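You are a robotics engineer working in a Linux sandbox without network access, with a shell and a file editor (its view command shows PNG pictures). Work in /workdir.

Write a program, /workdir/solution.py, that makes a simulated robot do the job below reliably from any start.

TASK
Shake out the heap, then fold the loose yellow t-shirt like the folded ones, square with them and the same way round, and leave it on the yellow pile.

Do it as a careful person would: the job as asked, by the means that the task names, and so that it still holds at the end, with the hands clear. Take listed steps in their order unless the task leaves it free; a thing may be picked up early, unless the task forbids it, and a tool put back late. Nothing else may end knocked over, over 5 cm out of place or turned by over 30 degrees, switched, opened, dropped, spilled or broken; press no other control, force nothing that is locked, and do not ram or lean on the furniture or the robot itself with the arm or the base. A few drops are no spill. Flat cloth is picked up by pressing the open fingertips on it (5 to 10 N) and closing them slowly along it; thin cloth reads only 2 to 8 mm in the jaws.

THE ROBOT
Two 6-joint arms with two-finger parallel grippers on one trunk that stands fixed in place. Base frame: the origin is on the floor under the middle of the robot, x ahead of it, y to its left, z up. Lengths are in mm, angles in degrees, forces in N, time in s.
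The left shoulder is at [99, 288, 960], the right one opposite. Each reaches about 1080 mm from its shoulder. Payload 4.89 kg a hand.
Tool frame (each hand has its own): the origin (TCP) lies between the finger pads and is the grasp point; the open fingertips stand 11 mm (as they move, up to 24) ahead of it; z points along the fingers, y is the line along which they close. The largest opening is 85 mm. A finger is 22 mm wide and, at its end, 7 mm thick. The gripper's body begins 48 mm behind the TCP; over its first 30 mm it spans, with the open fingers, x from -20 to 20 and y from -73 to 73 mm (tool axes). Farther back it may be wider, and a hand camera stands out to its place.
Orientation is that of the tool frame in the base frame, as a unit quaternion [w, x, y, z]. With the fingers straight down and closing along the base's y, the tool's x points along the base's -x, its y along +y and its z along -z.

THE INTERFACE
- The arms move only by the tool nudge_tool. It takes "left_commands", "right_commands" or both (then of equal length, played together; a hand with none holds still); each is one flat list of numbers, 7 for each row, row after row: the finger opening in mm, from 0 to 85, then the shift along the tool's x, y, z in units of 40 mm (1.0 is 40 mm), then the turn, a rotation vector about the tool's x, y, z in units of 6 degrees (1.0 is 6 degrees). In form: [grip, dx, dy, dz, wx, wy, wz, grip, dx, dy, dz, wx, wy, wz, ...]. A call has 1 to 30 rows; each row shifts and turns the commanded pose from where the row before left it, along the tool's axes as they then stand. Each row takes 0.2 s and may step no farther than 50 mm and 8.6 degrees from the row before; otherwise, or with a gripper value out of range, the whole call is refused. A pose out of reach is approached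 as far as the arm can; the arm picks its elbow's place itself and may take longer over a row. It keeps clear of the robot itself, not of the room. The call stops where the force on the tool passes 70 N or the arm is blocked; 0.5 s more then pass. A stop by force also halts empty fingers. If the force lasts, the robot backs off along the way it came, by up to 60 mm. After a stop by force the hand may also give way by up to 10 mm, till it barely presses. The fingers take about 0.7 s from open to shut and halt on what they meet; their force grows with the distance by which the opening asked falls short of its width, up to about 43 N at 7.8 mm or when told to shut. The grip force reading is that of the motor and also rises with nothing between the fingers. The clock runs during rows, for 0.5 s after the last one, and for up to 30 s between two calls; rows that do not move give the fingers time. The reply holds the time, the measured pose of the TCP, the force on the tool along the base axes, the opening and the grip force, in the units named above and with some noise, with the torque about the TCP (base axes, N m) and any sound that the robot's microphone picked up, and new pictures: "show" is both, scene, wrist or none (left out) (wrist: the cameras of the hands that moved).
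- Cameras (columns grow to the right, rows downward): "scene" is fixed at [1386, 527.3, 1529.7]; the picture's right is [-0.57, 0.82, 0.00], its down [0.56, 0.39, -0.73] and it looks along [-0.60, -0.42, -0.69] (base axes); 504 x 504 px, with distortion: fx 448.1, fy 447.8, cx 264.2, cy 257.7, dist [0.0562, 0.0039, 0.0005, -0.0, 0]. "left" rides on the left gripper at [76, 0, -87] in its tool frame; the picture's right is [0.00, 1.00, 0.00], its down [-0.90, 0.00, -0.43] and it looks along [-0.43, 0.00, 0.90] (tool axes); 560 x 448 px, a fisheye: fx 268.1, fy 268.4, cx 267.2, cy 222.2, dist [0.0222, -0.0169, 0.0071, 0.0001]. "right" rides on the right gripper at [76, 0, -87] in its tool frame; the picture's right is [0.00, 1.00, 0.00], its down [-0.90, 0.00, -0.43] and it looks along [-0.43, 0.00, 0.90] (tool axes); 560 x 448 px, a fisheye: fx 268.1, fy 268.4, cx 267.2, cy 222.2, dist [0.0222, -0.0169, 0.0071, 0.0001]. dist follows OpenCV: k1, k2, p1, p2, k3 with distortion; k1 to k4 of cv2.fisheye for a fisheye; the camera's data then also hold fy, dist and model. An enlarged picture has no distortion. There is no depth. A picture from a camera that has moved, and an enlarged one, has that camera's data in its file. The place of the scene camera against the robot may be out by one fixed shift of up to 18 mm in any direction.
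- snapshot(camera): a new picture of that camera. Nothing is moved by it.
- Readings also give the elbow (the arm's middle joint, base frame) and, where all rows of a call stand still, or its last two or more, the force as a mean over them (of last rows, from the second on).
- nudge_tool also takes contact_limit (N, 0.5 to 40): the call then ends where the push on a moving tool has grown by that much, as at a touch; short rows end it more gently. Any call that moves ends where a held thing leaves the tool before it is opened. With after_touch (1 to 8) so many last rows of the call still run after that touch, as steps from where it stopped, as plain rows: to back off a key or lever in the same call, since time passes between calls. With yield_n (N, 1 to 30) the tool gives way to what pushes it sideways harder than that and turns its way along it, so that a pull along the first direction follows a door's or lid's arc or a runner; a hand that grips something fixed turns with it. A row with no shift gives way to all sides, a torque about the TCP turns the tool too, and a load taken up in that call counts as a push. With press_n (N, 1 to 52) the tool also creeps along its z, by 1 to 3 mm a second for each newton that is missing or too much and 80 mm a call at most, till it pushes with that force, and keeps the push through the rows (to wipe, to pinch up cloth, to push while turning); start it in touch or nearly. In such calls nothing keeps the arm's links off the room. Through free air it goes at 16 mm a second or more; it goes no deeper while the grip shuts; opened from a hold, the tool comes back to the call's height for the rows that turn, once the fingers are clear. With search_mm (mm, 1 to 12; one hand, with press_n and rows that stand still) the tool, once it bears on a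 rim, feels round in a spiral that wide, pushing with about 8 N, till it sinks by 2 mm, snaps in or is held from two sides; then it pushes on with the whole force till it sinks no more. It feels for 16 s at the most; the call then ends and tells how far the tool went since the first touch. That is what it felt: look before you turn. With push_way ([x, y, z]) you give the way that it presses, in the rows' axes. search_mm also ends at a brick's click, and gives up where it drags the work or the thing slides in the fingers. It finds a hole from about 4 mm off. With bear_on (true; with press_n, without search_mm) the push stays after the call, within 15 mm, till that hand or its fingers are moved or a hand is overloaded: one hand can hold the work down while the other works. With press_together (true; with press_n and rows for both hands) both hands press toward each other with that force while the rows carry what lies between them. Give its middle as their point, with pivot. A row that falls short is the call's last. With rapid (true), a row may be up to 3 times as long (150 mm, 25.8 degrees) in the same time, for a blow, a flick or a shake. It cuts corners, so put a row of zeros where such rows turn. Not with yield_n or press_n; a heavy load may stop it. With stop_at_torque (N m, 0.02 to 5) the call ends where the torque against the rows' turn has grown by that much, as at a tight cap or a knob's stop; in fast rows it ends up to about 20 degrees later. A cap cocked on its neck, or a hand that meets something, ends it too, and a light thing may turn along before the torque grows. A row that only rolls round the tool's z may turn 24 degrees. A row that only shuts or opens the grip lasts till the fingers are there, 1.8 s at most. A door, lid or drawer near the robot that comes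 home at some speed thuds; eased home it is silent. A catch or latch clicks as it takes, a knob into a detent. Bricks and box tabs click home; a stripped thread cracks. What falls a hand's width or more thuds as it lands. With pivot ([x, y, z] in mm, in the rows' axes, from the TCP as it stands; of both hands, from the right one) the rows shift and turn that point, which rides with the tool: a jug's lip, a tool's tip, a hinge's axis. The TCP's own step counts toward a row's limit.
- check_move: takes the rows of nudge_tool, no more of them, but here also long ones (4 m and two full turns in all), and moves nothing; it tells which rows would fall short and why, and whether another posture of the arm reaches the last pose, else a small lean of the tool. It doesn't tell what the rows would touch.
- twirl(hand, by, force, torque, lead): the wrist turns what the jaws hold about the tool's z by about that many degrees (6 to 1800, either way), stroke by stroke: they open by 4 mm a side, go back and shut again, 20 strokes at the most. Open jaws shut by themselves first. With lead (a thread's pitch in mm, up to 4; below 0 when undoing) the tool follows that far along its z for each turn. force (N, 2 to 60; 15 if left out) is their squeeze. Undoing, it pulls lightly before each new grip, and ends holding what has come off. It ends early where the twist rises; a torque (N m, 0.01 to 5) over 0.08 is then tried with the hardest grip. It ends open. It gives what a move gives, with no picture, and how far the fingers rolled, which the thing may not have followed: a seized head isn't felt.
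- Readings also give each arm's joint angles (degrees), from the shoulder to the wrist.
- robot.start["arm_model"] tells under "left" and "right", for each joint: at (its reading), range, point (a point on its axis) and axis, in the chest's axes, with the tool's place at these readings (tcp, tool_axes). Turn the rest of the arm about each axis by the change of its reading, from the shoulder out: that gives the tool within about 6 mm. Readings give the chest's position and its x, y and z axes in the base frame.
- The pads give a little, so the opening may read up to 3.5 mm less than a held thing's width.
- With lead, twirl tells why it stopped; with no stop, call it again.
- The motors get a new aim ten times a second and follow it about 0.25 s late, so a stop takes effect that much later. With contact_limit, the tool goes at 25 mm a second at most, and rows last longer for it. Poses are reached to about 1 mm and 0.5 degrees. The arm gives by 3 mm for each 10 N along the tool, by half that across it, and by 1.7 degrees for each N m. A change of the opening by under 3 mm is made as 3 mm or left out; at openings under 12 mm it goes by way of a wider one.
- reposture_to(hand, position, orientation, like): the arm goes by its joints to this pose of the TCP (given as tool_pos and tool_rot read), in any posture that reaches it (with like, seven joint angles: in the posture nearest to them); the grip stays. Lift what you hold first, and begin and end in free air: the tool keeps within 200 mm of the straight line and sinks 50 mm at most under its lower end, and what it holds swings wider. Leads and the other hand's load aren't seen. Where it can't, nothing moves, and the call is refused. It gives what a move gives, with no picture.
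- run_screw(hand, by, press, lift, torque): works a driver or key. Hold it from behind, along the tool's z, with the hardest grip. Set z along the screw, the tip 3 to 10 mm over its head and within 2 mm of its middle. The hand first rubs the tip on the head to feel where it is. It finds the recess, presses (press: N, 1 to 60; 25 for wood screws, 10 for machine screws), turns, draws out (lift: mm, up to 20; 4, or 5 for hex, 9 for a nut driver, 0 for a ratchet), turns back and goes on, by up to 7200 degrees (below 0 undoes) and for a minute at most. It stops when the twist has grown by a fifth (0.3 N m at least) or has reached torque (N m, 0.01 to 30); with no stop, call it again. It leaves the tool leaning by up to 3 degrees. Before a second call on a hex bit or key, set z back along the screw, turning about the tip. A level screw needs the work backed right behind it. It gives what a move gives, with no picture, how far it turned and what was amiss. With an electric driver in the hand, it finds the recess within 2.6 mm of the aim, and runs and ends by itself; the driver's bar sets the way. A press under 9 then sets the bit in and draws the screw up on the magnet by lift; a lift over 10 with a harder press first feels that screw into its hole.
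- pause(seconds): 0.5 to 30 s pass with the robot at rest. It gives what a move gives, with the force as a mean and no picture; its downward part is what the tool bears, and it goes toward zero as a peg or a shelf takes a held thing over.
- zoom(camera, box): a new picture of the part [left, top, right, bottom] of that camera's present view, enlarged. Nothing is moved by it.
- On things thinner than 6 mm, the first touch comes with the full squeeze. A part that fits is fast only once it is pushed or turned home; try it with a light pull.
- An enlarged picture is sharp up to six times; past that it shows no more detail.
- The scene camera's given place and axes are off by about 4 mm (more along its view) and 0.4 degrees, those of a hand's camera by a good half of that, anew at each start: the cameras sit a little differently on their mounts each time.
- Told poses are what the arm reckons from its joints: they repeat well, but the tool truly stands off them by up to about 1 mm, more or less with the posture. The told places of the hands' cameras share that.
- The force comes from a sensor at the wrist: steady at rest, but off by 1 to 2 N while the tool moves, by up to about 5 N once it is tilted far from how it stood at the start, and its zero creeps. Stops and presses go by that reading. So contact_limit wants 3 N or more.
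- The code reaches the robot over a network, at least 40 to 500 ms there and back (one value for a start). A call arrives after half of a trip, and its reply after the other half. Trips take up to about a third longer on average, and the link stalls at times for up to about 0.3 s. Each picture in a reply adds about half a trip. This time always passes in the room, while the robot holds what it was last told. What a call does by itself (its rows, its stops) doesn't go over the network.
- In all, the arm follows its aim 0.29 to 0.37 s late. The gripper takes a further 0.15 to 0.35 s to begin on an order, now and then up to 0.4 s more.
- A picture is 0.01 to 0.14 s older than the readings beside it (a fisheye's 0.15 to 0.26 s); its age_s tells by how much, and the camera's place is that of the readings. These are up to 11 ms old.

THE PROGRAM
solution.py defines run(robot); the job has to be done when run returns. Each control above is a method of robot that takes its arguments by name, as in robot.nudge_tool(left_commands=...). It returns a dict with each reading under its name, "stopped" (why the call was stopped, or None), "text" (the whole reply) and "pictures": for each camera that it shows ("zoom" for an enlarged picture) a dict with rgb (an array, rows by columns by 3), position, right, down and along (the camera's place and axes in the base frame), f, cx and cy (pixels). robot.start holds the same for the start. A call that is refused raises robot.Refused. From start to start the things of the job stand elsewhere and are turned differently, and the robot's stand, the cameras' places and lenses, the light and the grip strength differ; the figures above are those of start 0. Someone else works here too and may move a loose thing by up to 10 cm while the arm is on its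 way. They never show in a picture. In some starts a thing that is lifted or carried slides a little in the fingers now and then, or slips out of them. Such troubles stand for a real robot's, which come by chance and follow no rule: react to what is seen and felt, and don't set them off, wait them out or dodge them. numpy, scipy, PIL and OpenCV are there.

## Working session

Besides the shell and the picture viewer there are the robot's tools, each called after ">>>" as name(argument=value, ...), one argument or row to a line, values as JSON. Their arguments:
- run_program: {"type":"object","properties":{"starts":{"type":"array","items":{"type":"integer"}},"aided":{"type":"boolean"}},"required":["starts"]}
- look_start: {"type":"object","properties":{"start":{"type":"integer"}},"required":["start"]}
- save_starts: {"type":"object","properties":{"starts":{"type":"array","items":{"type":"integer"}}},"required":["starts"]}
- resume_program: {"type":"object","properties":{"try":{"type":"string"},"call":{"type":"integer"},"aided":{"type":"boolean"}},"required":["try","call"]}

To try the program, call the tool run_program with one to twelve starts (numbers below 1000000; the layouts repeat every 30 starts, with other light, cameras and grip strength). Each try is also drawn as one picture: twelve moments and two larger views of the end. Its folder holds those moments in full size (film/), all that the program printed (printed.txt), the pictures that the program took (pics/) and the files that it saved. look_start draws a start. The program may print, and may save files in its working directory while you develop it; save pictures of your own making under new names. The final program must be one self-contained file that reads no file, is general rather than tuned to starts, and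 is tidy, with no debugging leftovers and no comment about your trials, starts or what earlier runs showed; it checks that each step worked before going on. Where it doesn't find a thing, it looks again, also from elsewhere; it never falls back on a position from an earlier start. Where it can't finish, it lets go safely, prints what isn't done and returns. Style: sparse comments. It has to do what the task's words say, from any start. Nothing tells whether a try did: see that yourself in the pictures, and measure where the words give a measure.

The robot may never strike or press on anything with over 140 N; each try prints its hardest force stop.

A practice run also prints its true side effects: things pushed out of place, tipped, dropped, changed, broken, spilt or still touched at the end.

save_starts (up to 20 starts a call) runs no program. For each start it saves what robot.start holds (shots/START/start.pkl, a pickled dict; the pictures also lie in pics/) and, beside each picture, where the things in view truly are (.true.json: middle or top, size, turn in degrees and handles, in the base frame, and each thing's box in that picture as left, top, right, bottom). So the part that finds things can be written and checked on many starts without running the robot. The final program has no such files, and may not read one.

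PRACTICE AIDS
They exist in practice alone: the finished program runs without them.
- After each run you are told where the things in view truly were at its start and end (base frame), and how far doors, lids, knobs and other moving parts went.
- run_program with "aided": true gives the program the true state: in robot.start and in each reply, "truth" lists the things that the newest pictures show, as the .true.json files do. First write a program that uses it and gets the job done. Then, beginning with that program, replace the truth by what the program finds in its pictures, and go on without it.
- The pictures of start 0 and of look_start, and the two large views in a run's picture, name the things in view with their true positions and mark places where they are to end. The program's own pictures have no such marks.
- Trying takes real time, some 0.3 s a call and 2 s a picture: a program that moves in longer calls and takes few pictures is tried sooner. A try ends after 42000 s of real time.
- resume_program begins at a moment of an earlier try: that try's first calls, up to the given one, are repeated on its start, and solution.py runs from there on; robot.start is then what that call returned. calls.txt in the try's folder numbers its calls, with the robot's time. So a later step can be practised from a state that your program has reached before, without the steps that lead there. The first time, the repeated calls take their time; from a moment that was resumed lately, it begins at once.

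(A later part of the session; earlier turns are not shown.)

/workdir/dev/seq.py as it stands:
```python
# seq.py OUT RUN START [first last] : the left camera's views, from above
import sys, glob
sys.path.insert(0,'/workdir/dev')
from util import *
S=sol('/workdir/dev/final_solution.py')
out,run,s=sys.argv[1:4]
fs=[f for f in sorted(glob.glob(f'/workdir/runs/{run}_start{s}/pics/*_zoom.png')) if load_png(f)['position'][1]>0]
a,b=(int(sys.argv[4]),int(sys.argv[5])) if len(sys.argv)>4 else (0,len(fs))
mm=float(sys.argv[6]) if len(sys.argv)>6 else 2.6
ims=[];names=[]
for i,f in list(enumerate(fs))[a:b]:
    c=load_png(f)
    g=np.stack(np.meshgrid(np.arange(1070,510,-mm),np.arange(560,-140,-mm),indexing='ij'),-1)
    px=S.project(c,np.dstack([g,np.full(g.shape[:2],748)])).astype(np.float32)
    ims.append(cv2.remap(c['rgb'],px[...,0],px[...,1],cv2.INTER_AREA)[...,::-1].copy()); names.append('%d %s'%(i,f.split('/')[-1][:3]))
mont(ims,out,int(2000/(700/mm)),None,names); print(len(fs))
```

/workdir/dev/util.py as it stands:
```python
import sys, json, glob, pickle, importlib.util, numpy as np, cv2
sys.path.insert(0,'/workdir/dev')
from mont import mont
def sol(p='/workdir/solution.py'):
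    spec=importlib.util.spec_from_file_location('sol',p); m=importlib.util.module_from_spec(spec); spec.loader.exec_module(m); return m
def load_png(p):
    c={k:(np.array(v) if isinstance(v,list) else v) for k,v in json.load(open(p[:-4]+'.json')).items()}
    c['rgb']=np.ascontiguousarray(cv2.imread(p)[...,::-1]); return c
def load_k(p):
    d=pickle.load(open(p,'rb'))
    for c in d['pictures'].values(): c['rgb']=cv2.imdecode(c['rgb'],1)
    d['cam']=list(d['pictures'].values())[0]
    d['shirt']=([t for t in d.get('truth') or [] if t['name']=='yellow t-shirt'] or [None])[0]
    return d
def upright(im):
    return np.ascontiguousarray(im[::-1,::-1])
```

```bash
cd /workdir && sed -n 620,850p solution.py
```

```text
    def over_pile(self):
        middle = self.pile.at((325, 0)) if self.pile else np.array([790.0, -250.0])
        return pose(middle + (26, 0), 1080)

    def find_pile(self):
        for elsewhere in (None, (780, -400), (850, -180), (720, -150)):
            if elsewhere:
                self.arms.go({"right": pose(elsewhere, 1120)})
            top, seen = from_above(self.picture("right"), PILE_TOP - 14)
            yellow = yellow_cells(top, seen) & ON_TABLE
            for blob in blobs(yellow, 25000):
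                fit = best_fit(FOLDED, blob)
                if fit.filled > 0.88 and fit.outside < 2500:
                    self.pile = fit
                    return
            # The loose shirt may touch the pile and hide its outline.
            if self.pile and yellow[self.pile.mask].mean() > 0.8:
                return
        raise Setback("the pile was not found")

    def look(self, height=4):
        """Finishes the pending moves, finds the pile, and gives the cells that the loose shirt covers."""
        keys, self.next = self.next, []
        self.arms.go(*keys, {"left": LOOK, "right": self.over_pile()})
        self.find_pile()
        foot = self.pile.at([(a, b) for a in (198, 452) for b in (-108, 108)])
        for elsewhere in (None, (850, 420), (900, 100)):
            if elsewhere:
                self.arms.go({"left": moved(LOOK, xy=elsewhere)})
            cam = self.picture("left")
            self.top, seen = from_above(cam, TABLE + height)
            eye = cam["position"]
            shade = eye[:2] + (foot - eye[:2]) * (eye[2] - TABLE) / (eye[2] - PILE_TOP)
            hull = cv2.convexHull(cell(np.vstack([foot, shade]))[:, ::-1].astype(np.int32))
            free = cv2.fillConvexPoly(np.ones(seen.shape, np.uint8), hull, 0) > 0
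            for blob in blobs(yellow_cells(self.top, seen) & free & (GRID[..., 0] > EDGE - 70)):
                if GRID[blob][:, 0].max() > EDGE + 40:
                    return blob
        raise Setback("the shirt was not found")

    # ------------------------------------------------------------ hands

    def reach_down(self, grips):
        if any(q is None for q in grips.values()):
            raise Setback("the shirt is out of reach")
        keys, self.next = self.next, []
        above, *down = ({h: q + z * UP for h, q in grips.items()} for z in (70, 16, 2))
        self.arms.go(*keys, {"left": ASIDE, **above}, *down)

    def pinch(self, grips):
        """Presses the open fingertips on the cloth and shuts them along it; lets go again unless every hand holds some."""
        A = self.arms
        self.reach_down(grips)
        rows = []
        for i, share in enumerate((1, 1, 1, 2 / 3, 1 / 3, 0, 0, 0)):
            rows.append({})
            for h in grips:
                q = moved(A.at[h], grip=share * grips[h][GRIP])
                R = frame(q)
                q[:3] += (tip_length(grips[h][GRIP]) - tip_length(q[GRIP])) * R[:, 2]
                q[:2] += 1.6 * (-1) ** i * heading(q[YAW])
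                rows[-1][h] = q
        A.go(*rows, press_n=7)
        if not self.holding(grips):
            self.next = self.let_go({h: A.at[h] for h in grips}, min(q[GRIP] for q in grips.values()))
        return self.holding(grips)

    def holding(self, hands):
        return all(self.arms.gap(h) > 1 for h in hands)

    def let_go(self, at, opening=45, sweep=None):
        """Keys that open the fingers and take them up from the cloth."""
        at = {h: moved(q, grip=opening) for h, q in at.items()}
        keys = [{**at, "rows": 3}]
        if sweep is not None:
            keys.append({h: q + 9 * UP for h, q in at.items()})
            at = {h: moved(q + 12 * UP, xy=q[:2] + sweep) for h, q in at.items()}
            keys.append({**at, "rows": 2})
        return keys + [{h: q + 70 * UP for h, q in at.items()}]

    def pair(self, spots, opening):
        """Poses for the two hands at two (point, closing direction) spots, or None."""
        spots = sorted(spots, key=lambda s: -s[0][1])
        for order in [spots, spots[::-1]] if spots[0][0][1] - spots[1][0][1] < 100 else [spots]:
            grips = {h: pinch_pose(h, xy, TABLE, closing, opening) for h, (xy, closing) in zip(HANDS, order)}
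            if all(q is not None and tips(q)[0] > EDGE + 15 for q in grips.values()) and apart(grips):
                return grips
        return None

    def tip_pair(self, mask, points, opening=60):
        if any(p is None for p in points):
            return None
        return self.pair([(xy, across(out)) for xy, out in (tip_grasp(mask, p, 0.4 * opening) for p in points)], opening)

    def drag(self, grips, shifts):
        """Presses the open fingers on the cloth and moves it over the table."""
        A = self.arms
        self.reach_down(grips)
        end = {h: moved(A.at[h], xy=A.at[h][:2] + shifts[h]) for h in grips}
        A.go({**{h: A.at[h] + 0.1 * UP for h in grips}, "rows": 2}, {**end, "step": 12, "rows": 3}, press_n=4)
        self.next = [{h: A.at[h] + 70 * UP for h in grips}]

    def slide(self, now, goal, points, opening=85):
        grips = {h: pinch_pose(h, now.at(p), TABLE + 1, now.axes[1], opening, 24 * (h == "right"), strict=0.3) for h, p in points.items()}
        self.drag(grips, {h: goal.at(p) - now.at(p) for h, p in points.items()})

    def clear_hands(self):
        """Lets go of what is held and draws both hands back."""
        keys, self.next = self.next, []
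        if not keys:
            wide = {h: moved(q, grip=max(q[GRIP], 45)) for h, q in self.arms.at.items()}
            back = {h: q - 70 * np.r_[frame(q)[:, 2], 0, 0, 0, 0] for h, q in wide.items()}
            keys = [{**wide, "rows": 3}, back]
        with suppress(Setback, self.robot.Refused):
            self.arms.go(*keys)

    # ------------------------------------------------------------ shaking out

    def trail(self, hand, leftward):
        """Lifts the cloth by one point and draws it out on the table."""
        q = self.arms.at[hand]
        high, low = ((850, 510), (700, 20)) if not leftward else ((850, 50), (700, 500)) if hand == "left" else ((720, 0), (720, 330))
        end = {hand: tips_at(hand, low, TABLE + 8, q[YAW] * 0.5)}
        other = {"right": moved(self.over_pile(), xy=(700, -350))} if hand == "left" else {"left": ASIDE}
        lifted = {hand: q + (40 if tips(q)[2] < TABLE + 30 else 250) * UP}
        self.next = [lifted, {hand: pose(high, 1270, q[YAW] * 0.5, (20, 0), 0), **other}, end, *self.let_go(end)]

    def draw_out(self, mask, points, opening=60, leftward=False):
        for xy, out in (tip_grasp(mask, p, 0.4 * opening) for p in points):
            q = pinch_pose("left", xy, TABLE, across(out), opening)
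            if q is not None and xy[0] > EDGE + 15:
                if self.pinch({"left": q}):
                    self.trail("left", leftward)
                    return True
                return False
        raise Setback("the shirt is out of reach")

    def shake_and_lay(self, grips, drop, give, right_end, angle=0, shake=True, sweep=False):
        """Stretches the cloth between the hands, shakes it and draws it onto the table."""
        A = self.arms
        if not self.pinch(grips):
            return False
        line = tips(A.at["left"])[:2] - tips(A.at["right"])[:2]
        yaw = {h: np.clip(A.at[h][YAW] - wrap(azimuth(line) - 90) + angle, -105, 105) for h in HANDS}
        way = heading(angle)

        def held(middle, z, span):
            return {h: tips_at(h, middle + SIDE[h] * span / 2 * across(way), z, yaw[h]) for h in HANDS}

        span = max(norm(line), 200)
        middle, high = np.array([670.0, right_end[1] + span / 2 - 15]), TABLE + drop + (100 if shake else 25)
        A.go({h: A.at[h] + 30 * UP for h in HANDS}, held(middle, high, span - 25))
        if self.holding(HANDS):
            A.go({**held(middle, high, span + give), "step": 5}, contact_limit=4)
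        if not self.holding(HANDS):
            for h in HANDS:
                if self.holding([h]):
                    self.trail(h, h == "right")
            return False
        span = norm(tips(A.at["left"]) - tips(A.at["right"])) - 10
        keys = [held(middle, high, span)]
        if shake:
            keys += [{**held(middle, high + dz, span), "step": 149} for dz in (-110, 0, -110, 0, 0)]
        last = np.asarray(right_end) + span / 2 * across(way)
        end = held(last, TABLE + 8, span)
        A.go(*keys, held(last - (drop + 20) * way, TABLE + drop + 15, span))
        self.next = [held(last - 35 * way, TABLE + 35, span), end, *self.let_go(end, 36 if sweep else 45, 30 * way if sweep else None)]
        return True

    def clear_of_pile(self, place):
        off = np.abs(self.pile.local(place.at(SHIRT.pts)) - (325, 0))
        return not np.any((off[:, 0] < 148) & (off[:, 1] < 126))

    def work_place(self):
        """Where the shirt is to be folded: its collar toward the robot, clear of the pile."""
        places = [Place((988, y), 177) for y in range(150, 240, 10)]
        return next(filter(self.clear_of_pile, places), places[-1])

    def by_hem(self, fit):
        if min(fit.shows(mirrored(HEM, s), 90, 26) for s in (1, -1)) < 0.5:
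            return None
        corners = [snap(fit.mask, fit.at(mirrored(HEM, s)), unit(fit.at(mirrored(HEM, s)) - fit.at((165, 0))), 45) for s in (1, -1)]
        if any(c is None for c in corners):
            return None
        return self.pair([(c + np.array([14, -16 * s]) @ fit.axes, fit.axes[0]) for c, s in zip(corners, (1, -1))], 42)

    def by_ends(self, mask, opening):
        edge = cv2.convexHull(outline(mask & ON_TABLE).astype(np.float32))[:, 0]
        far = np.linalg.norm(edge[:, None] - edge[None], axis=2)
        return far.max() > 330 and self.tip_pair(mask, edge[list(np.unravel_index(far.argmax(), far.shape))], opening)

    def by_corner(self, mask):
        """One end of cloth that was held across its diagonal, and the corner that hung lowest."""
        edge = outline(mask & ON_TABLE)
        low = min(sharp_tips(mask)[:5], key=lambda p: p[0])
        for end in sorted(edge[[edge[:, 1].argmin(), edge[:, 1].argmax()]], key=lambda p: -norm(p - low)):
            grips = norm(end - low) > 200 and self.tip_pair(mask, [end, low], 42)
            if grips:
                return grips
        return None

    def smooth_sleeves(self, shirt):
        """Draws both sleeves outward, which unrolls the shoulders."""
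        grips, shifts = {}, {}
        for h, side in zip(HANDS, (-1, 1)):
            point, slant = sleeve_edge(shirt, side)
            point = point - 14 * heading(slant + 90)
            grips[h] = pinch_pose(h, shirt.at(mirrored(point, side)), TABLE, heading(shirt.angle + side * slant), 36)
            shifts[h] = mirrored(np.clip(CUFF - point, (-10, 0), (30, 55)), side) @ shirt.axes
        self.drag(grips, shifts)

    def stroke_cuff(self, shirt, side):
        """Holds the shirt down and skims outward over a sleeve whose end lies turned back."""
        A = self.arms
        point, slant = sleeve_edge(shirt, side)
        slant = np.clip(slant, 12, 24)
        out = heading(slant + 90)
        start, way = point - 56 * out, mirrored(out, side) @ shirt.axes
        holder, hand = HANDS[::side]
        self.reach_down({holder: pinch_pose(holder, shirt.at(mirrored((338, -110), side)), TABLE, shirt.axes[0], 36),
                         hand: pinch_pose(hand, shirt.at(mirrored(start, side)), TABLE + 5, across(way), 44)})
        A.go({hand: moved(A.at[hand], xy=A.at[hand][:2] + (242 - start[1]) / out[1] * way), "step": 10}, contact_limit=4)
        # Taut cloth would cling to the fingertips as they rise.
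        slack = {**A.at, hand: moved(A.at[hand] + 6 * UP, xy=A.at[hand][:2] - 14 * way * bool(A.state["stopped"]))}
        self.next = [slack, {h: q + 70 * UP for h, q in slack.items()}]

    def spread(self):
        """Shakes the shirt out till it lies flat on its face, with the collar toward the robot."""
        last, stroked = None, []
        for turn in range(HOLDS + 1):
```

View /workdir/view/q53.png

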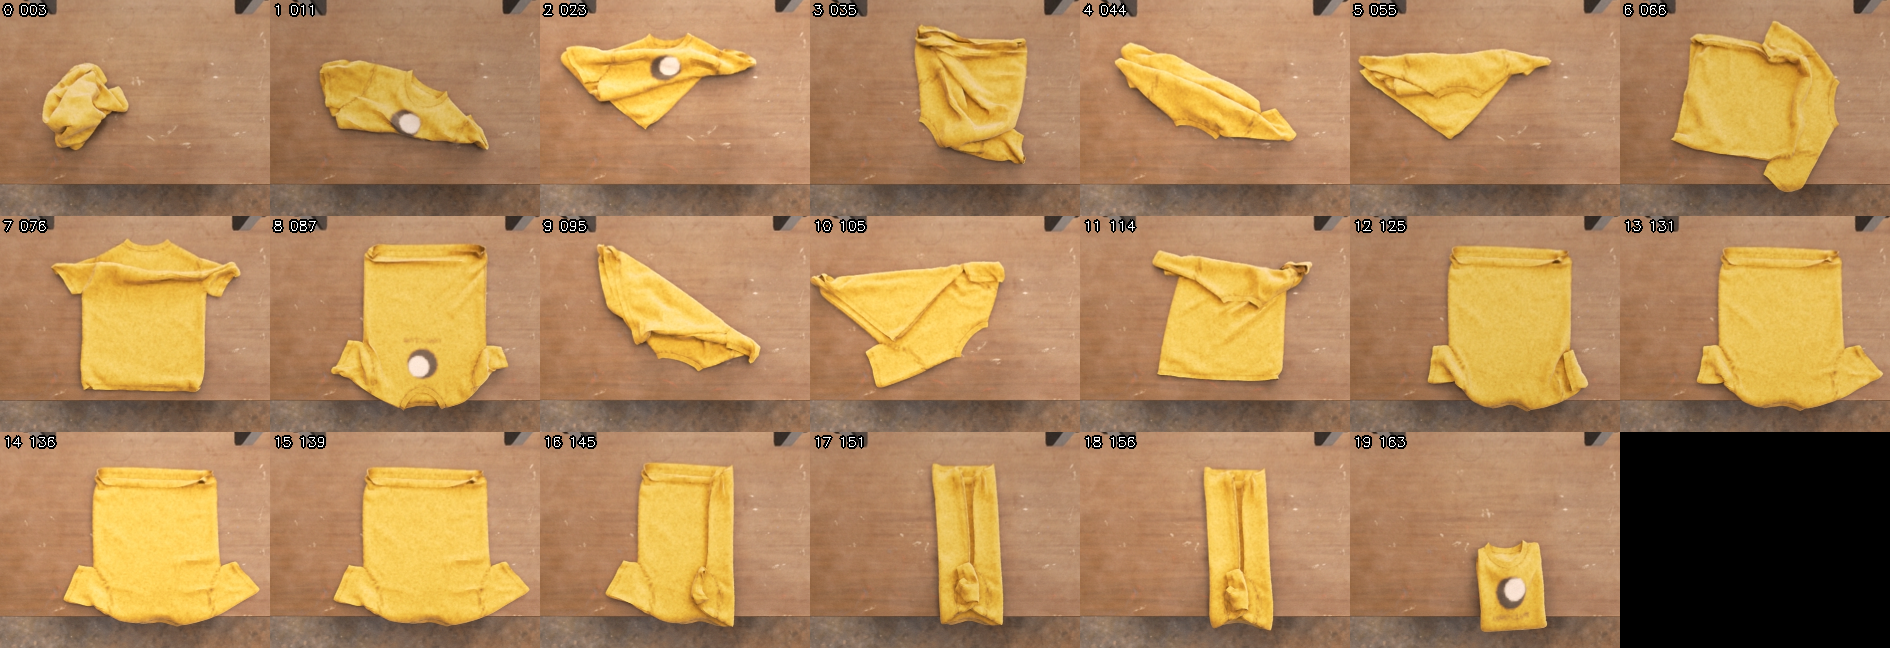

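View /workdir/view/q60.png

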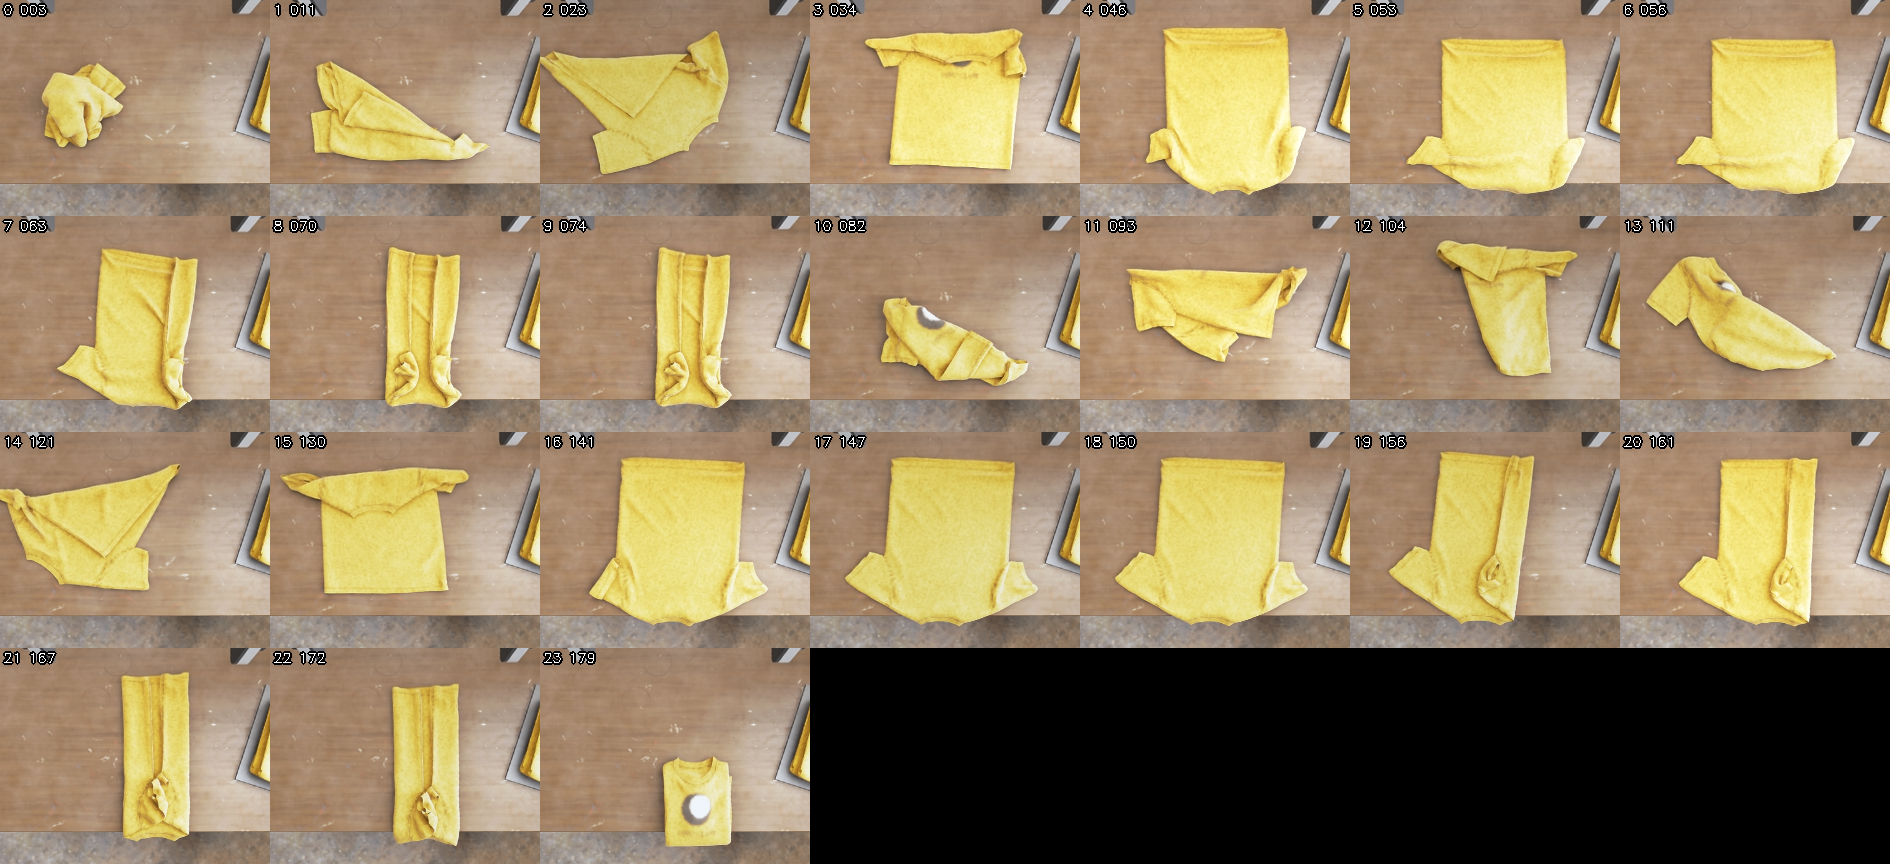

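```bash
cd /workdir && head -c 2500 runs/031_start53/calls.txt; echo; wc -l runs/031_start*/calls.txt; grep -il "slip\|left the\|thud\|drop" runs/031_start*/calls.txt; ls dev | head -100
```

```text
1 2.2 s nudge_tool
2 2.3 s zoom
3 2.5 s zoom
4 5.7 s nudge_tool
5 8.8 s nudge_tool
6 16.2 s nudge_tool
7 19.3 s nudge_tool
8 19.4 s zoom
9 19.7 s zoom
10 23.1 s nudge_tool
11 26.6 s nudge_tool
12 29.4 s nudge_tool
13 32.1 s nudge_tool
14 34.8 s nudge_tool
15 42.5 s nudge_tool
16 42.6 s zoom
17 42.9 s zoom
18 47.3 s nudge_tool
19 50.5 s nudge_tool
20 54.8 s nudge_tool
21 56.9 s nudge_tool
22 59.6 s nudge_tool
23 67.1 s nudge_tool
24 68.3 s nudge_tool
25 68.4 s zoom
26 68.7 s zoom
27 72.0 s nudge_tool
28 75.2 s nudge_tool
29 83.0 s nudge_tool
30 88.2 s nudge_tool
31 88.3 s zoom
32 88.6 s zoom
33 92.5 s nudge_tool
34 95.6 s nudge_tool
35 98.8 s nudge_tool
36 101.4 s nudge_tool
37 104.0 s nudge_tool
38 111.1 s nudge_tool
39 111.2 s zoom
40 111.5 s zoom
41 115.3 s nudge_tool
42 118.4 s nudge_tool
43 121.8 s nudge_tool
44 124.9 s nudge_tool
45 128.1 s nudge_tool
46 136.1 s nudge_tool
47 136.3 s zoom
48 136.6 s zoom
49 140.6 s nudge_tool
50 143.9 s nudge_tool
51 147.5 s nudge_tool
52 150.6 s nudge_tool
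53 153.2 s nudge_tool
54 160.2 s nudge_tool
55 160.4 s zoom
56 160.6 s zoom
57 164.4 s nudge_tool
58 166.9 s nudge_tool
59 169.7 s nudge_tool
60 171.7 s nudge_tool
61 173.7 s nudge_tool
62 181.2 s nudge_tool
63 182.6 s nudge_tool
64 182.7 s zoom
65 183.0 s zoom
66 186.6 s nudge_tool
67 189.1 s nudge_tool
68 197.2 s nudge_tool
69 200.1 s nudge_tool
70 200.2 s zoom
71 200.5 s zoom
72 204.0 s nudge_tool
73 207.3 s nudge_tool
74 210.6 s nudge_tool
75 213.7 s nudge_tool
76 216.4 s nudge_tool
77 223.2 s nudge_tool
78 223.4 s zoom
79 223.6 s zoom
80 227.2 s nudge_tool
81 230.4 s nudge_tool
82 233.5 s nudge_tool
83 236.2 s nudge_tool
84 238.8 s nudge_tool
85 245.4 s nudge_tool
86 245.6 s zoom
87 245.8 s zoom
88 249.8 s nudge_tool
89 252.2 s nudge_tool
90 255.1 s nudge_tool
91 256.9 s nudge_tool
92 258.9 s nudge_tool
93 266.5 s nudge_tool
94 267.9 s nudge_tool
95 268.1 s zoom
96 268.3 s zoom
97 272.6 s nudge_tool
98 277.9 s nudge_tool
99 281.9 s nudge_tool
100 282.0 s zoom
101 282.3 s zoom
102 286.0 s nudge_tool
103 288.0 s nudge_tool
104 291.4 s nudge_tool
105 291.5 s zoom
106 291.8 s zoom
107 293.1 s nudge_tool
108 293.3 s zoom
109 293.5 s zoom
110 297.3 s nudge_tool
111 299.8 s nudge_tool
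112 307.1 s nudge_tool
113 307.3 s zoom
114 307.6 s zoom
115 312.1 s nudge_tool
116 315.3 s nudge_tool
117 323.1 s nudge_tool
118 323.2 s zoom
119 323.5 s zoom
120 326.7 s nudge_tool
121 328.5 s nudge_tool
122 331.4 s nudge_tool
123 331.5 s zoom
124 331.7 s zoom
125 336.3 s nudge_tool
1
   66 runs/031_start107/calls.txt
   63 runs/031_start32/calls.txt
   81 runs/031_start33/calls.txt
   67 runs/031_start34/calls.txt
   60 runs/031_start35/calls.txt
   59 runs/031_start38/calls.txt
   63 runs/031_start40/calls.txt
   71 runs/031_start43/calls.txt
   84 runs/031_start45/calls.txt
  138 runs/031_start53/calls.txt
   66 runs/031_start57/calls.txt
  154 runs/031_start60/calls.txt
  972 total
base.py
build.sh
c1.py
c2.py
c3.py
c4.py
c5.py
camlib.py
core.py
core_021.py
dark.py
dbg.py
dry.py
dry_tail.py
endf.py
endg.py
endm.py
endv.py
exp.py
final.py
final_021.py
final_023.py
final_031.py
final_solution.py
job.py
job_011.py
job_015.py
job_017.py
job_018.py
job_019.py
job_020.py
job_021.py
job_023.py
job_031.py
kin.py
kview.py
len.py
mock.py
mont.py
ortho.py
piles.json
replay.py
rows.py
see.py
see_011.py
see_021.py
see_023.py
seq.py
setvar.py
shape.py
sol_011.py
sol_015.py
t.py
t2.py
t3.py
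t4.py
t5.py
t6.py
t7.py
t8.py
t9.py
tail.py
tfit.py
util.py
var12.py
var13.py
var14.py
var15.py
x1.py
x2.py
x3.py
xv.sh
```

```bash
cd /workdir && python - <<'E'
import re
for s in (32,33,34,35,38,40,43,45,53,57,60,107):
    L=[l.split() for l in open(f'runs/031_start{s}/calls.txt') if re.match(r'\d+ ',l)]
    segs=[];cur=[];t0=0;k=0;prev=None
    for n,t,_,name,*rest in L:
        t=float(t)
        if name=='zoom':
            if cur: segs.append(cur); cur=[]
        else: cur.append(round(t-t0,1))
        t0=t
    print('==',s)
    for i,c in enumerate(segs): print('  ->',i,len(c),c)
E
cat dev/replay.py | head -40; tail -3 runs/031_start60/calls.txt
```

```text
== 32
  -> 0 1 [2.6]
  -> 1 4 [3.9, 3.1, 7.4, 2.9]
  -> 2 6 [3.7, 4.3, 3.0, 2.9, 2.6, 7.3]
  -> 3 7 [4.1, 2.4, 2.9, 1.9, 1.9, 7.9, 1.4]
  -> 4 3 [4.7, 1.8, 4.2]
  -> 5 1 [1.3]
  -> 6 3 [3.6, 3.6, 7.4]
  -> 7 3 [4.8, 3.2, 7.5]
  -> 8 3 [3.2, 1.9, 2.8]
  -> 9 4 [4.6, 3.3, 4.3, 4.8]
  -> 10 5 [4.8, 2.7, 2.3, 4.8, 5.6]
  -> 11 1 [2.4]
== 33
  -> 0 1 [3.2]
  -> 1 4 [4.2, 3.2, 8.4, 3.1]
  -> 2 7 [3.5, 2.3, 2.0, 3.0, 3.2, 2.7, 7.4]
  -> 3 6 [3.9, 2.5, 4.4, 3.2, 3.2, 7.2]
  -> 4 6 [3.3, 3.3, 3.4, 2.8, 2.7, 6.3]
  -> 5 7 [4.1, 2.4, 4.1, 2.1, 1.8, 7.5, 1.7]
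  -> 6 3 [4.6, 5.1, 4.4]
  -> 7 1 [1.4]
  -> 8 3 [3.8, 2.5, 7.3]
  -> 9 3 [4.5, 3.5, 7.3]
  -> 10 3 [3.3, 2.1, 2.9]
  -> 11 4 [4.6, 3.5, 4.6, 5.2]
  -> 12 6 [5.7, 2.7, 2.3, 4.7, 6.8, 2.3]
  -> 13 1 [2.1]
== 34
  -> 0 1 [3.3]
  -> 1 4 [4.0, 3.4, 8.4, 3.3]
  -> 2 6 [4.1, 3.2, 3.0, 3.8, 2.7, 7.4]
  -> 3 6 [3.6, 3.4, 3.1, 2.9, 2.7, 7.7]
  -> 4 7 [4.0, 2.5, 3.4, 3.1, 2.8, 8.5, 2.2]
  -> 5 1 [2.3]
  -> 6 3 [4.0, 2.6, 7.3]
  -> 7 3 [4.7, 3.3, 7.4]
  -> 8 3 [3.4, 2.3, 3.0]
  -> 9 4 [7.2, 2.8, 4.4, 5.6]
  -> 10 6 [7.2, 1.3, 2.8, 2.3, 5.0, 6.2]
  -> 11 1 [2.3]
== 35
  -> 0 1 [2.6]
  -> 1 4 [4.1, 3.2, 7.6, 3.0]
  -> 2 6 [3.8, 3.9, 3.0, 3.0, 2.8, 7.0]
  -> 3 7 [4.2, 2.6, 3.1, 2.2, 2.0, 7.6, 1.6]
  -> 4 1 [1.6]
  -> 5 3 [4.0, 2.6, 7.4]
  -> 6 3 [4.8, 2.6, 7.4]
  -> 7 3 [3.5, 2.2, 3.0]
  -> 8 4 [7.2, 3.7, 4.6, 5.4]
  -> 9 7 [7.3, 1.4, 4.1, 2.4, 5.2, 7.1, 2.5]
  -> 10 1 [2.5]
== 38
  -> 0 1 [3.2]
  -> 1 4 [5.2, 3.4, 8.7, 3.2]
  -> 2 6 [4.3, 4.3, 3.1, 3.6, 3.1, 7.5]
  -> 3 7 [4.3, 2.8, 3.1, 2.4, 2.2, 7.8, 1.8]
  -> 4 1 [1.7]
  -> 5 3 [4.1, 2.7, 7.6]
  -> 6 3 [4.9, 2.8, 7.6]
  -> 7 3 [3.7, 2.2, 3.2]
  -> 8 4 [7.5, 3.0, 4.8, 5.5]
  -> 9 6 [5.3, 3.0, 2.5, 5.0, 7.1, 3.2]
  -> 10 1 [2.9]
== 40
  -> 0 1 [2.2]
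  -> 1 4 [3.9, 3.4, 7.6, 2.9]
  -> 2 6 [3.7, 3.9, 2.9, 3.0, 2.8, 6.9]
  -> 3 7 [4.2, 3.2, 2.9, 2.0, 2.8, 7.6, 1.5]
  -> 4 3 [4.9, 5.6, 3.7]
  -> 5 1 [1.5]
  -> 6 3 [4.0, 3.2, 7.5]
  -> 7 3 [4.8, 3.2, 7.4]
  -> 8 3 [3.3, 2.2, 2.9]
  -> 9 4 [7.2, 2.7, 4.4, 4.9]
  -> 10 5 [5.1, 3.4, 2.5, 5.2, 5.9]
  -> 11 1 [2.4]
== 43
  -> 0 1 [3.2]
  -> 1 4 [4.5, 2.5, 8.5, 3.0]
  -> 2 6 [4.3, 3.5, 3.0, 3.1, 2.7, 7.2]
  -> 3 6 [3.6, 2.6, 3.3, 2.9, 2.7, 6.6]
  -> 4 7 [4.2, 2.5, 3.3, 2.1, 2.0, 7.5, 1.6]
  -> 5 3 [4.3, 2.2, 3.7]
  -> 6 1 [1.5]
  -> 7 3 [3.9, 3.2, 7.4]
  -> 8 3 [4.7, 3.3, 7.5]
  -> 9 3 [3.4, 1.9, 2.9]
  -> 10 4 [4.8, 3.4, 4.3, 5.0]
  -> 11 5 [5.0, 2.7, 2.4, 5.4, 5.5]
  -> 12 1 [2.2]
== 45
  -> 0 1 [2.7]
  -> 1 4 [3.8, 2.9, 8.4, 3.6]
  -> 2 6 [4.2, 3.0, 3.6, 2.8, 2.6, 7.6]
  -> 3 6 [3.3, 2.4, 4.2, 3.8, 3.4, 7.2]
  -> 4 7 [4.5, 2.5, 3.6, 2.0, 2.6, 8.2, 1.6]
  -> 5 6 [3.8, 2.5, 2.7, 2.8, 2.6, 6.7]
  -> 6 7 [3.9, 2.4, 2.8, 2.3, 2.6, 8.2, 1.5]
  -> 7 1 [2.1]
  -> 8 3 [4.0, 2.9, 7.3]
  -> 9 3 [4.4, 2.9, 7.4]
  -> 10 3 [3.2, 2.2, 2.8]
  -> 11 4 [7.0, 3.1, 4.2, 5.4]
  -> 12 6 [7.0, 1.2, 3.1, 2.2, 4.8, 5.8]
  -> 13 1 [2.3]
== 53
  -> 0 1 [2.2]
  -> 1 4 [3.2, 3.1, 7.4, 3.1]
  -> 2 6 [3.4, 3.5, 2.8, 2.7, 2.7, 7.7]
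  -> 3 7 [4.4, 3.2, 4.3, 2.1, 2.7, 7.5, 1.2]
  -> 4 4 [3.3, 3.2, 7.8, 5.2]
  -> 5 6 [3.9, 3.1, 3.2, 2.6, 2.6, 7.1]
  -> 6 6 [3.8, 3.1, 3.4, 3.1, 3.2, 8.0]
  -> 7 6 [4.0, 3.3, 3.6, 3.1, 2.6, 7.0]
  -> 8 7 [3.8, 2.5, 2.8, 2.0, 2.0, 7.5, 1.4]
  -> 9 4 [3.6, 2.5, 8.1, 2.9]
  -> 10 6 [3.5, 3.3, 3.3, 3.1, 2.7, 6.8]
  -> 11 6 [3.6, 3.2, 3.1, 2.7, 2.6, 6.6]
  -> 12 7 [4.0, 2.4, 2.9, 1.8, 2.0, 7.6, 1.4]
  -> 13 3 [4.3, 5.3, 4.0]
  -> 14 3 [3.7, 2.0, 3.4]
  -> 15 1 [1.3]
  -> 16 3 [3.8, 2.5, 7.3]
  -> 17 3 [4.5, 3.2, 7.8]
  -> 18 3 [3.2, 1.8, 2.9]
  -> 19 4 [4.6, 2.6, 4.3, 5.2]
  -> 20 5 [4.6, 3.3, 2.3, 4.9, 5.2]
  -> 21 1 [2.1]
== 57
  -> 0 1 [3.0]
  -> 1 4 [3.7, 2.7, 8.3, 3.2]
  -> 2 6 [3.6, 3.1, 3.9, 3.1, 2.6, 8.3]
  -> 3 6 [3.4, 3.2, 3.9, 2.7, 2.7, 6.4]
  -> 4 7 [4.0, 3.2, 3.0, 2.0, 2.7, 8.1, 2.3]
  -> 5 1 [1.3]
  -> 6 3 [3.6, 2.4, 7.5]
  -> 7 3 [4.6, 2.4, 7.6]
  -> 8 3 [3.3, 2.2, 2.8]
  -> 9 4 [7.2, 3.2, 4.5, 5.5]
  -> 10 5 [4.8, 3.3, 2.2, 5.3, 5.2]
  -> 11 1 [2.4]
== 60
  -> 0 1 [3.0]
  -> 1 4 [3.6, 2.6, 8.3, 3.9]
  -> 2 6 [4.9, 2.4, 2.9, 3.4, 2.7, 6.8]
  -> 3 6 [3.9, 3.1, 3.2, 2.5, 2.9, 7.4]
  -> 4 7 [4.0, 2.5, 2.8, 2.0, 2.7, 8.3, 1.8]
  -> 5 3 [3.8, 2.3, 3.2]
  -> 6 1 [2.2]
  -> 7 3 [3.8, 2.4, 7.4]
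  -> 8 3 [4.6, 3.2, 7.2]
  -> 9 2 [2.2, 2.1]
  -> 10 4 [3.5, 3.0, 7.7, 4.8]
  -> 11 6 [3.6, 2.5, 3.7, 3.4, 2.7, 7.2]
  -> 12 7 [3.8, 2.4, 3.6, 2.8, 3.9, 8.3, 1.9]
  -> 13 4 [3.2, 2.8, 7.7, 5.1]
  -> 14 6 [4.7, 3.0, 3.7, 3.4, 2.7, 7.6]
  -> 15 6 [4.7, 3.7, 4.1, 2.8, 2.6, 7.1]
  -> 16 7 [4.1, 2.4, 3.1, 2.0, 2.7, 8.3, 1.8]
  -> 17 3 [4.1, 6.1, 4.6]
  -> 18 1 [2.3]
  -> 19 3 [3.6, 2.5, 7.4]
  -> 20 3 [3.6, 2.6, 3.2]
  -> 21 3 [4.5, 3.1, 7.2]
  -> 22 3 [3.2, 2.1, 3.0]
  -> 23 4 [7.0, 3.3, 4.2, 4.8]
  -> 24 7 [7.1, 1.4, 2.7, 2.2, 4.7, 6.9, 2.4]
  -> 25 1 [2.3]
== 107
  -> 0 1 [2.7]
  -> 1 4 [3.9, 2.6, 7.6, 3.2]
  -> 2 6 [4.5, 3.9, 3.3, 3.5, 2.8, 7.2]
  -> 3 6 [3.9, 3.7, 3.2, 2.9, 2.8, 6.8]
  -> 4 7 [4.1, 2.6, 3.0, 2.2, 2.0, 7.6, 1.4]
  -> 5 1 [1.6]
  -> 6 3 [4.1, 3.2, 7.4]
  -> 7 3 [4.8, 3.3, 7.6]
  -> 8 3 [3.5, 2.2, 3.0]
  -> 9 4 [7.3, 3.4, 4.4, 5.7]
  -> 10 5 [5.2, 3.5, 2.5, 5.2, 5.6]
  -> 11 1 [2.6]
# replay.py RUN START [variant start]: kinematic robot fed with the pictures of an earlier try
import sys,os,glob,pickle
sys.path.insert(0,'/workdir/dev')
from util import *
import mock, core as C
class Still:
    def __init__(s): s.pins={}; s.v=np.zeros((1,3)); s.x=np.array([[0,0,0.]]); s.uv=np.zeros((1,2))
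    def step(s,*a): pass
    def factor(s): pass
class R(mock.Robot):
    def __init__(s,run,start,vs):
        st=pickle.load(open(f'/workdir/shots/{vs}/start.pkl','rb')); s.cams=st['pictures']
        s.tools={h:(np.array(st[h+'_tool_pos']),C.DOWN.copy()) for h in C.HANDS}; s.g={h:85. for h in C.HANDS}; s.t=0; s.calls=0
        s.c=Still(); s.film=[]; s.pile=(np.array([790,-250.]),0); s.start=s.reply(None); s.start['pictures']=st['pictures']
        s.files=sorted(glob.glob(f'/workdir/runs/{run}_start{start}/k*.pkl')); s.used=set(); s.tag=None
    def draw(s,c,shape): return np.zeros(shape+(3,),np.uint8)
    def reply(s,stopped,cams=()):
        r=mock.Robot.reply(s,stopped); r['truth']=None
        for h in C.HANDS: r[h+'_finger_gap']=max(s.g[h],4.)
        return r
    def zoom(s,camera,box):
        if camera=='scene': return mock.Robot.zoom(s,camera,box)
        tag=sys._getframe(1).f_locals['tag']
        fs=[f for f in s.files if f.endswith('_%s.pkl'%tag)]
        if tag=='slant' and not fs: fs=[f for f in s.files if f.endswith('_end.pkl')]
        if tag=='spread' and s.files[0].split('/')[-2].startswith('019'): fs+=[f.replace('/k','//k') for f in s.files if f.endswith('_side.pkl')][:1]
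        if tag=='side' and len(fs)==1: fs=[f for f in s.files if f.endswith('_spread.pkl')][-1:]*1+fs; fs[0]=fs[0].replace('/k','//k')
        f=([f for f in fs if f not in s.used] or fs[-1:])[0]; s.used.add(f)
        o=s.reply(None); o['pictures']={'zoom':load_k(f)['cam']}; return o
if __name__=='__main__':
    run,start=sys.argv[1:3]; os.system('rm -rf /tmp/rp; mkdir -p /tmp/rp'); os.chdir('/tmp/rp')
    m=sol(); m.keep=lambda *a,**k:None
    r=R(run,start,sys.argv[3] if len(sys.argv)>3 else start)
    try: m.run(r)
    finally:
        os.system(r"grep -v '^  call\|^pinch\|^fit\|^pile\|^span\|^body\|^collar' log.txt | cut -c1-250"); print('sim %.0f s, %d calls'%(r.t,r.calls))
152 423.7 s zoom
153 426.0 s nudge_tool
154 426.2 s zoom
```

```bash
cd /workdir && for s in 32 33 34 35 38 40 43 45 57 107; do python dev/seq.py view/qq$s.png 031 $s 0 15 5.2 >/dev/null; done; python - <<'E'
import cv2, numpy as np
ims=[]
for s in (32,33,34,35,38,40,43,45,57,107):
    im=cv2.imread(f'/workdir/view/qq{s}.png')
    w=2000
    im=np.pad(im,((0,0),(0,max(0,w-im.shape[1])),(0,0)))[:,:w]
    cv2.putText(im,f's{s}',(2,im.shape[0]-4),0,0.5,(0,0,255),2)
    ims.append(im)
cv2.imwrite('/workdir/view/qall.png',np.vstack(ims)); print(np.vstack(ims).shape)
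E
```

```text
(1080, 2000, 3)
```

View /workdir/view/qall.png

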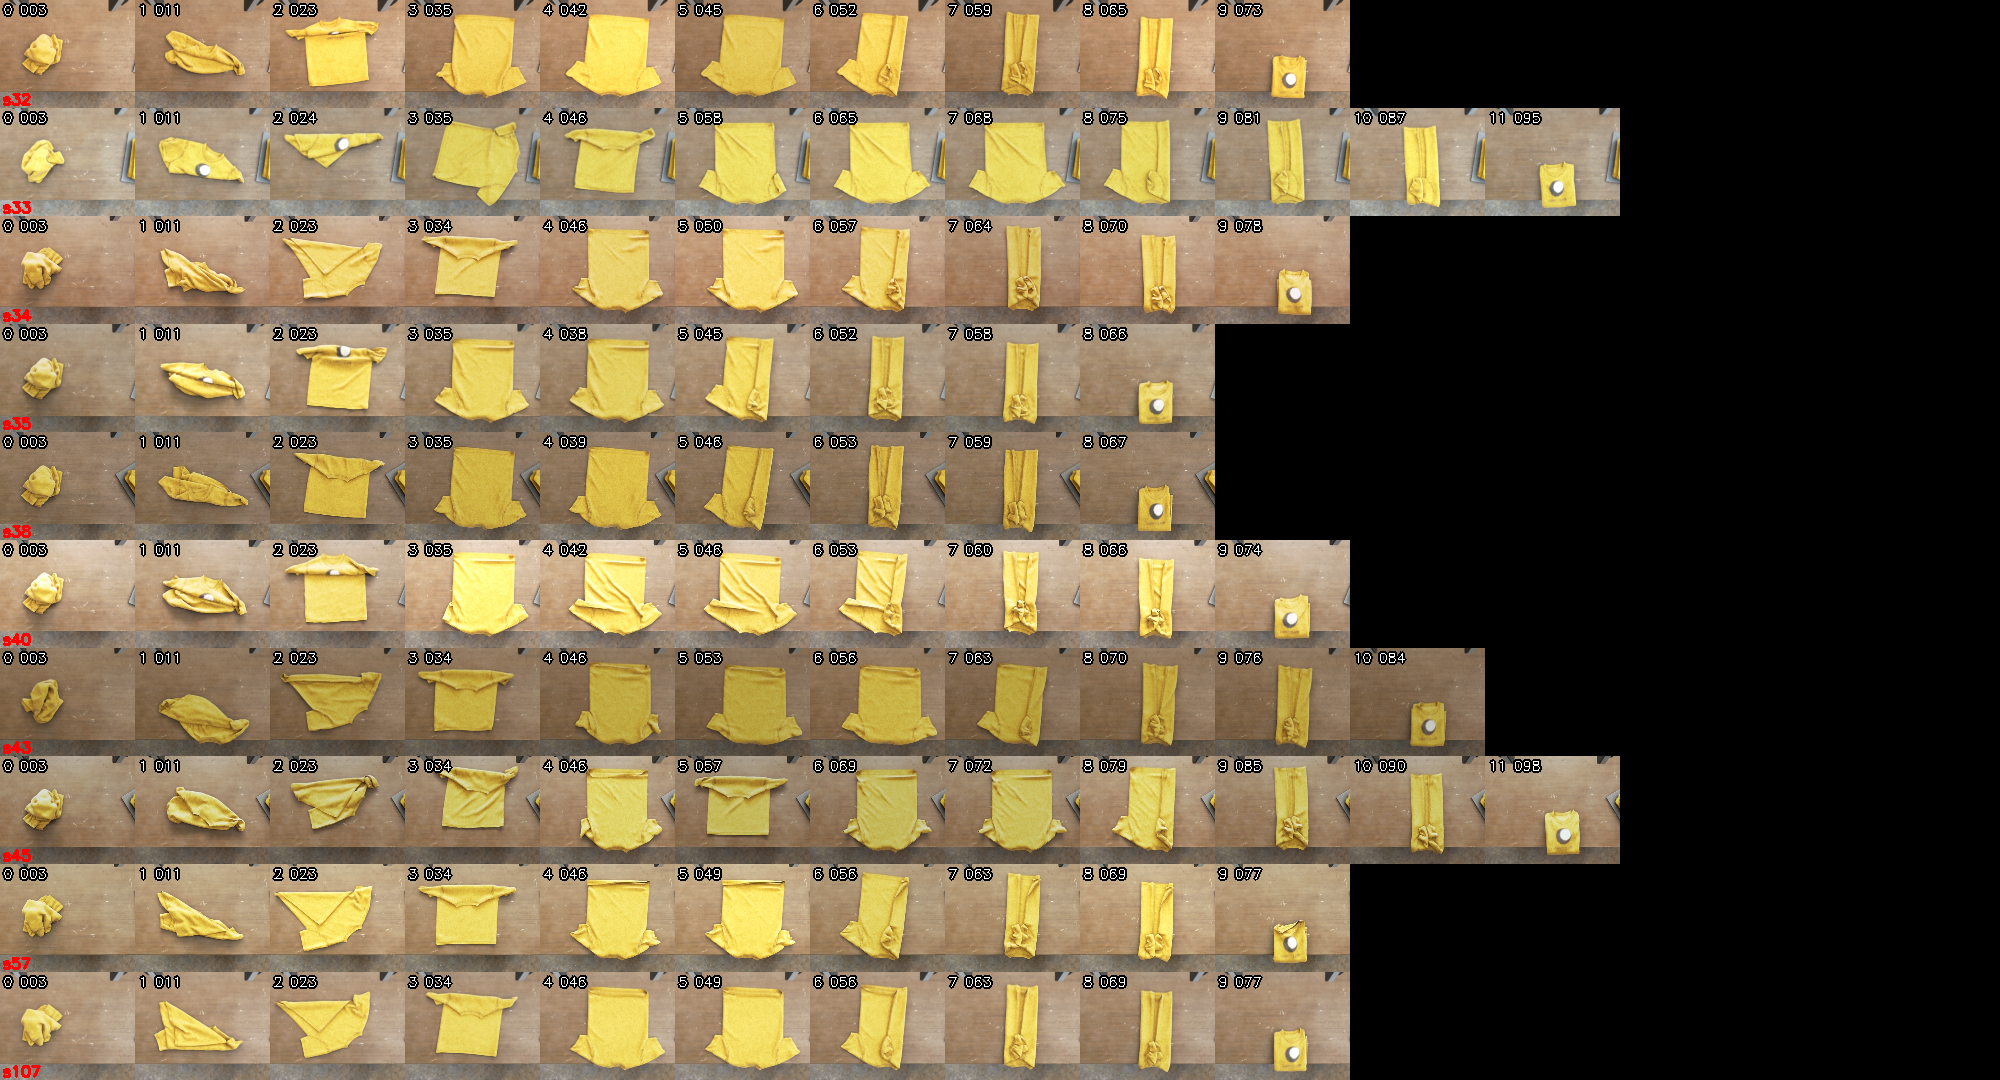

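```bash
cd /workdir && for s in 32 33 34 35 38 40 43 45 53 57 60 107; do cmp solution.py runs/031_start$s/solution.py || echo differs $s; done; python -c "import ast;ast.parse(open('solution.py').read());print('parses')"; grep -n "open(\|truth\|imwrite\|pickle\|np.load\|np.save" solution.py; grep -n "#" solution.py | grep -v -- "-----"
```

```text
parses
538:# How far inside the tolerances each attempt has to end: the first ones are held to more.
636:            # The loose shirt may touch the pile and hide its outline.
843:        # Taut cloth would cling to the fingertips as they rise.
973:                # A rolled hem shortens the strip; the half with the collar still needs its full length.
1073:        # Seen at a slant, cloth that stands up seems to reach beyond the pile.
```

```bash
cd /workdir && python - <<'E'
import glob, cv2, numpy as np
fs=sorted(glob.glob('runs/031_start57/pics/*_zoom.png'))[-3:]
print(fs)
ims=[cv2.imread(f) for f in fs]
ims=[cv2.resize(i,None,fx=620/i.shape[0],fy=620/i.shape[0]) for i in ims]
cv2.imwrite('view/end57.png',np.hstack(ims))
E
```

```text
['runs/031_start57/pics/077_zoom.png', 'runs/031_start57/pics/085_zoom.png', 'runs/031_start57/pics/087_zoom.png']
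```

View /workdir/view/end57.png

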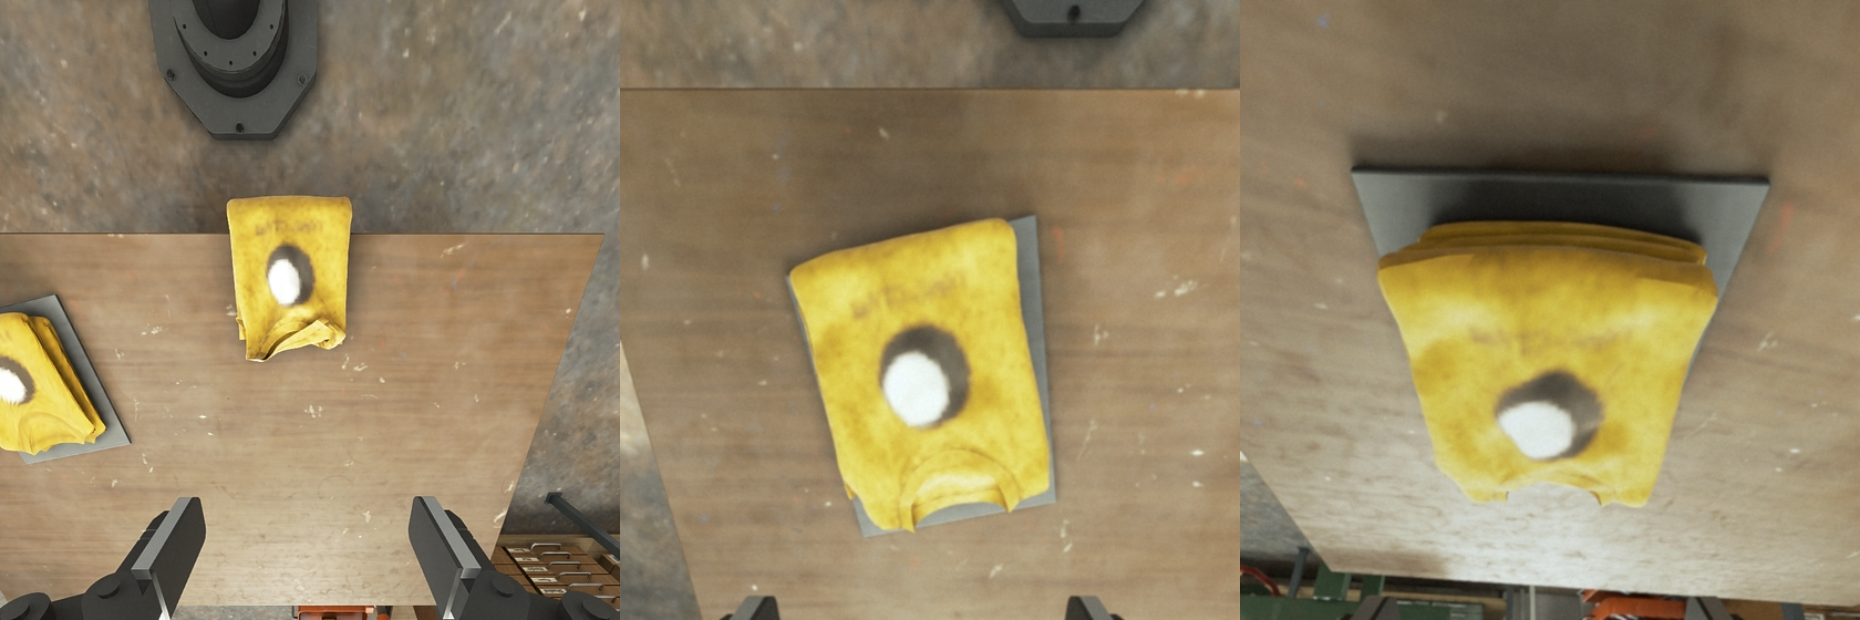

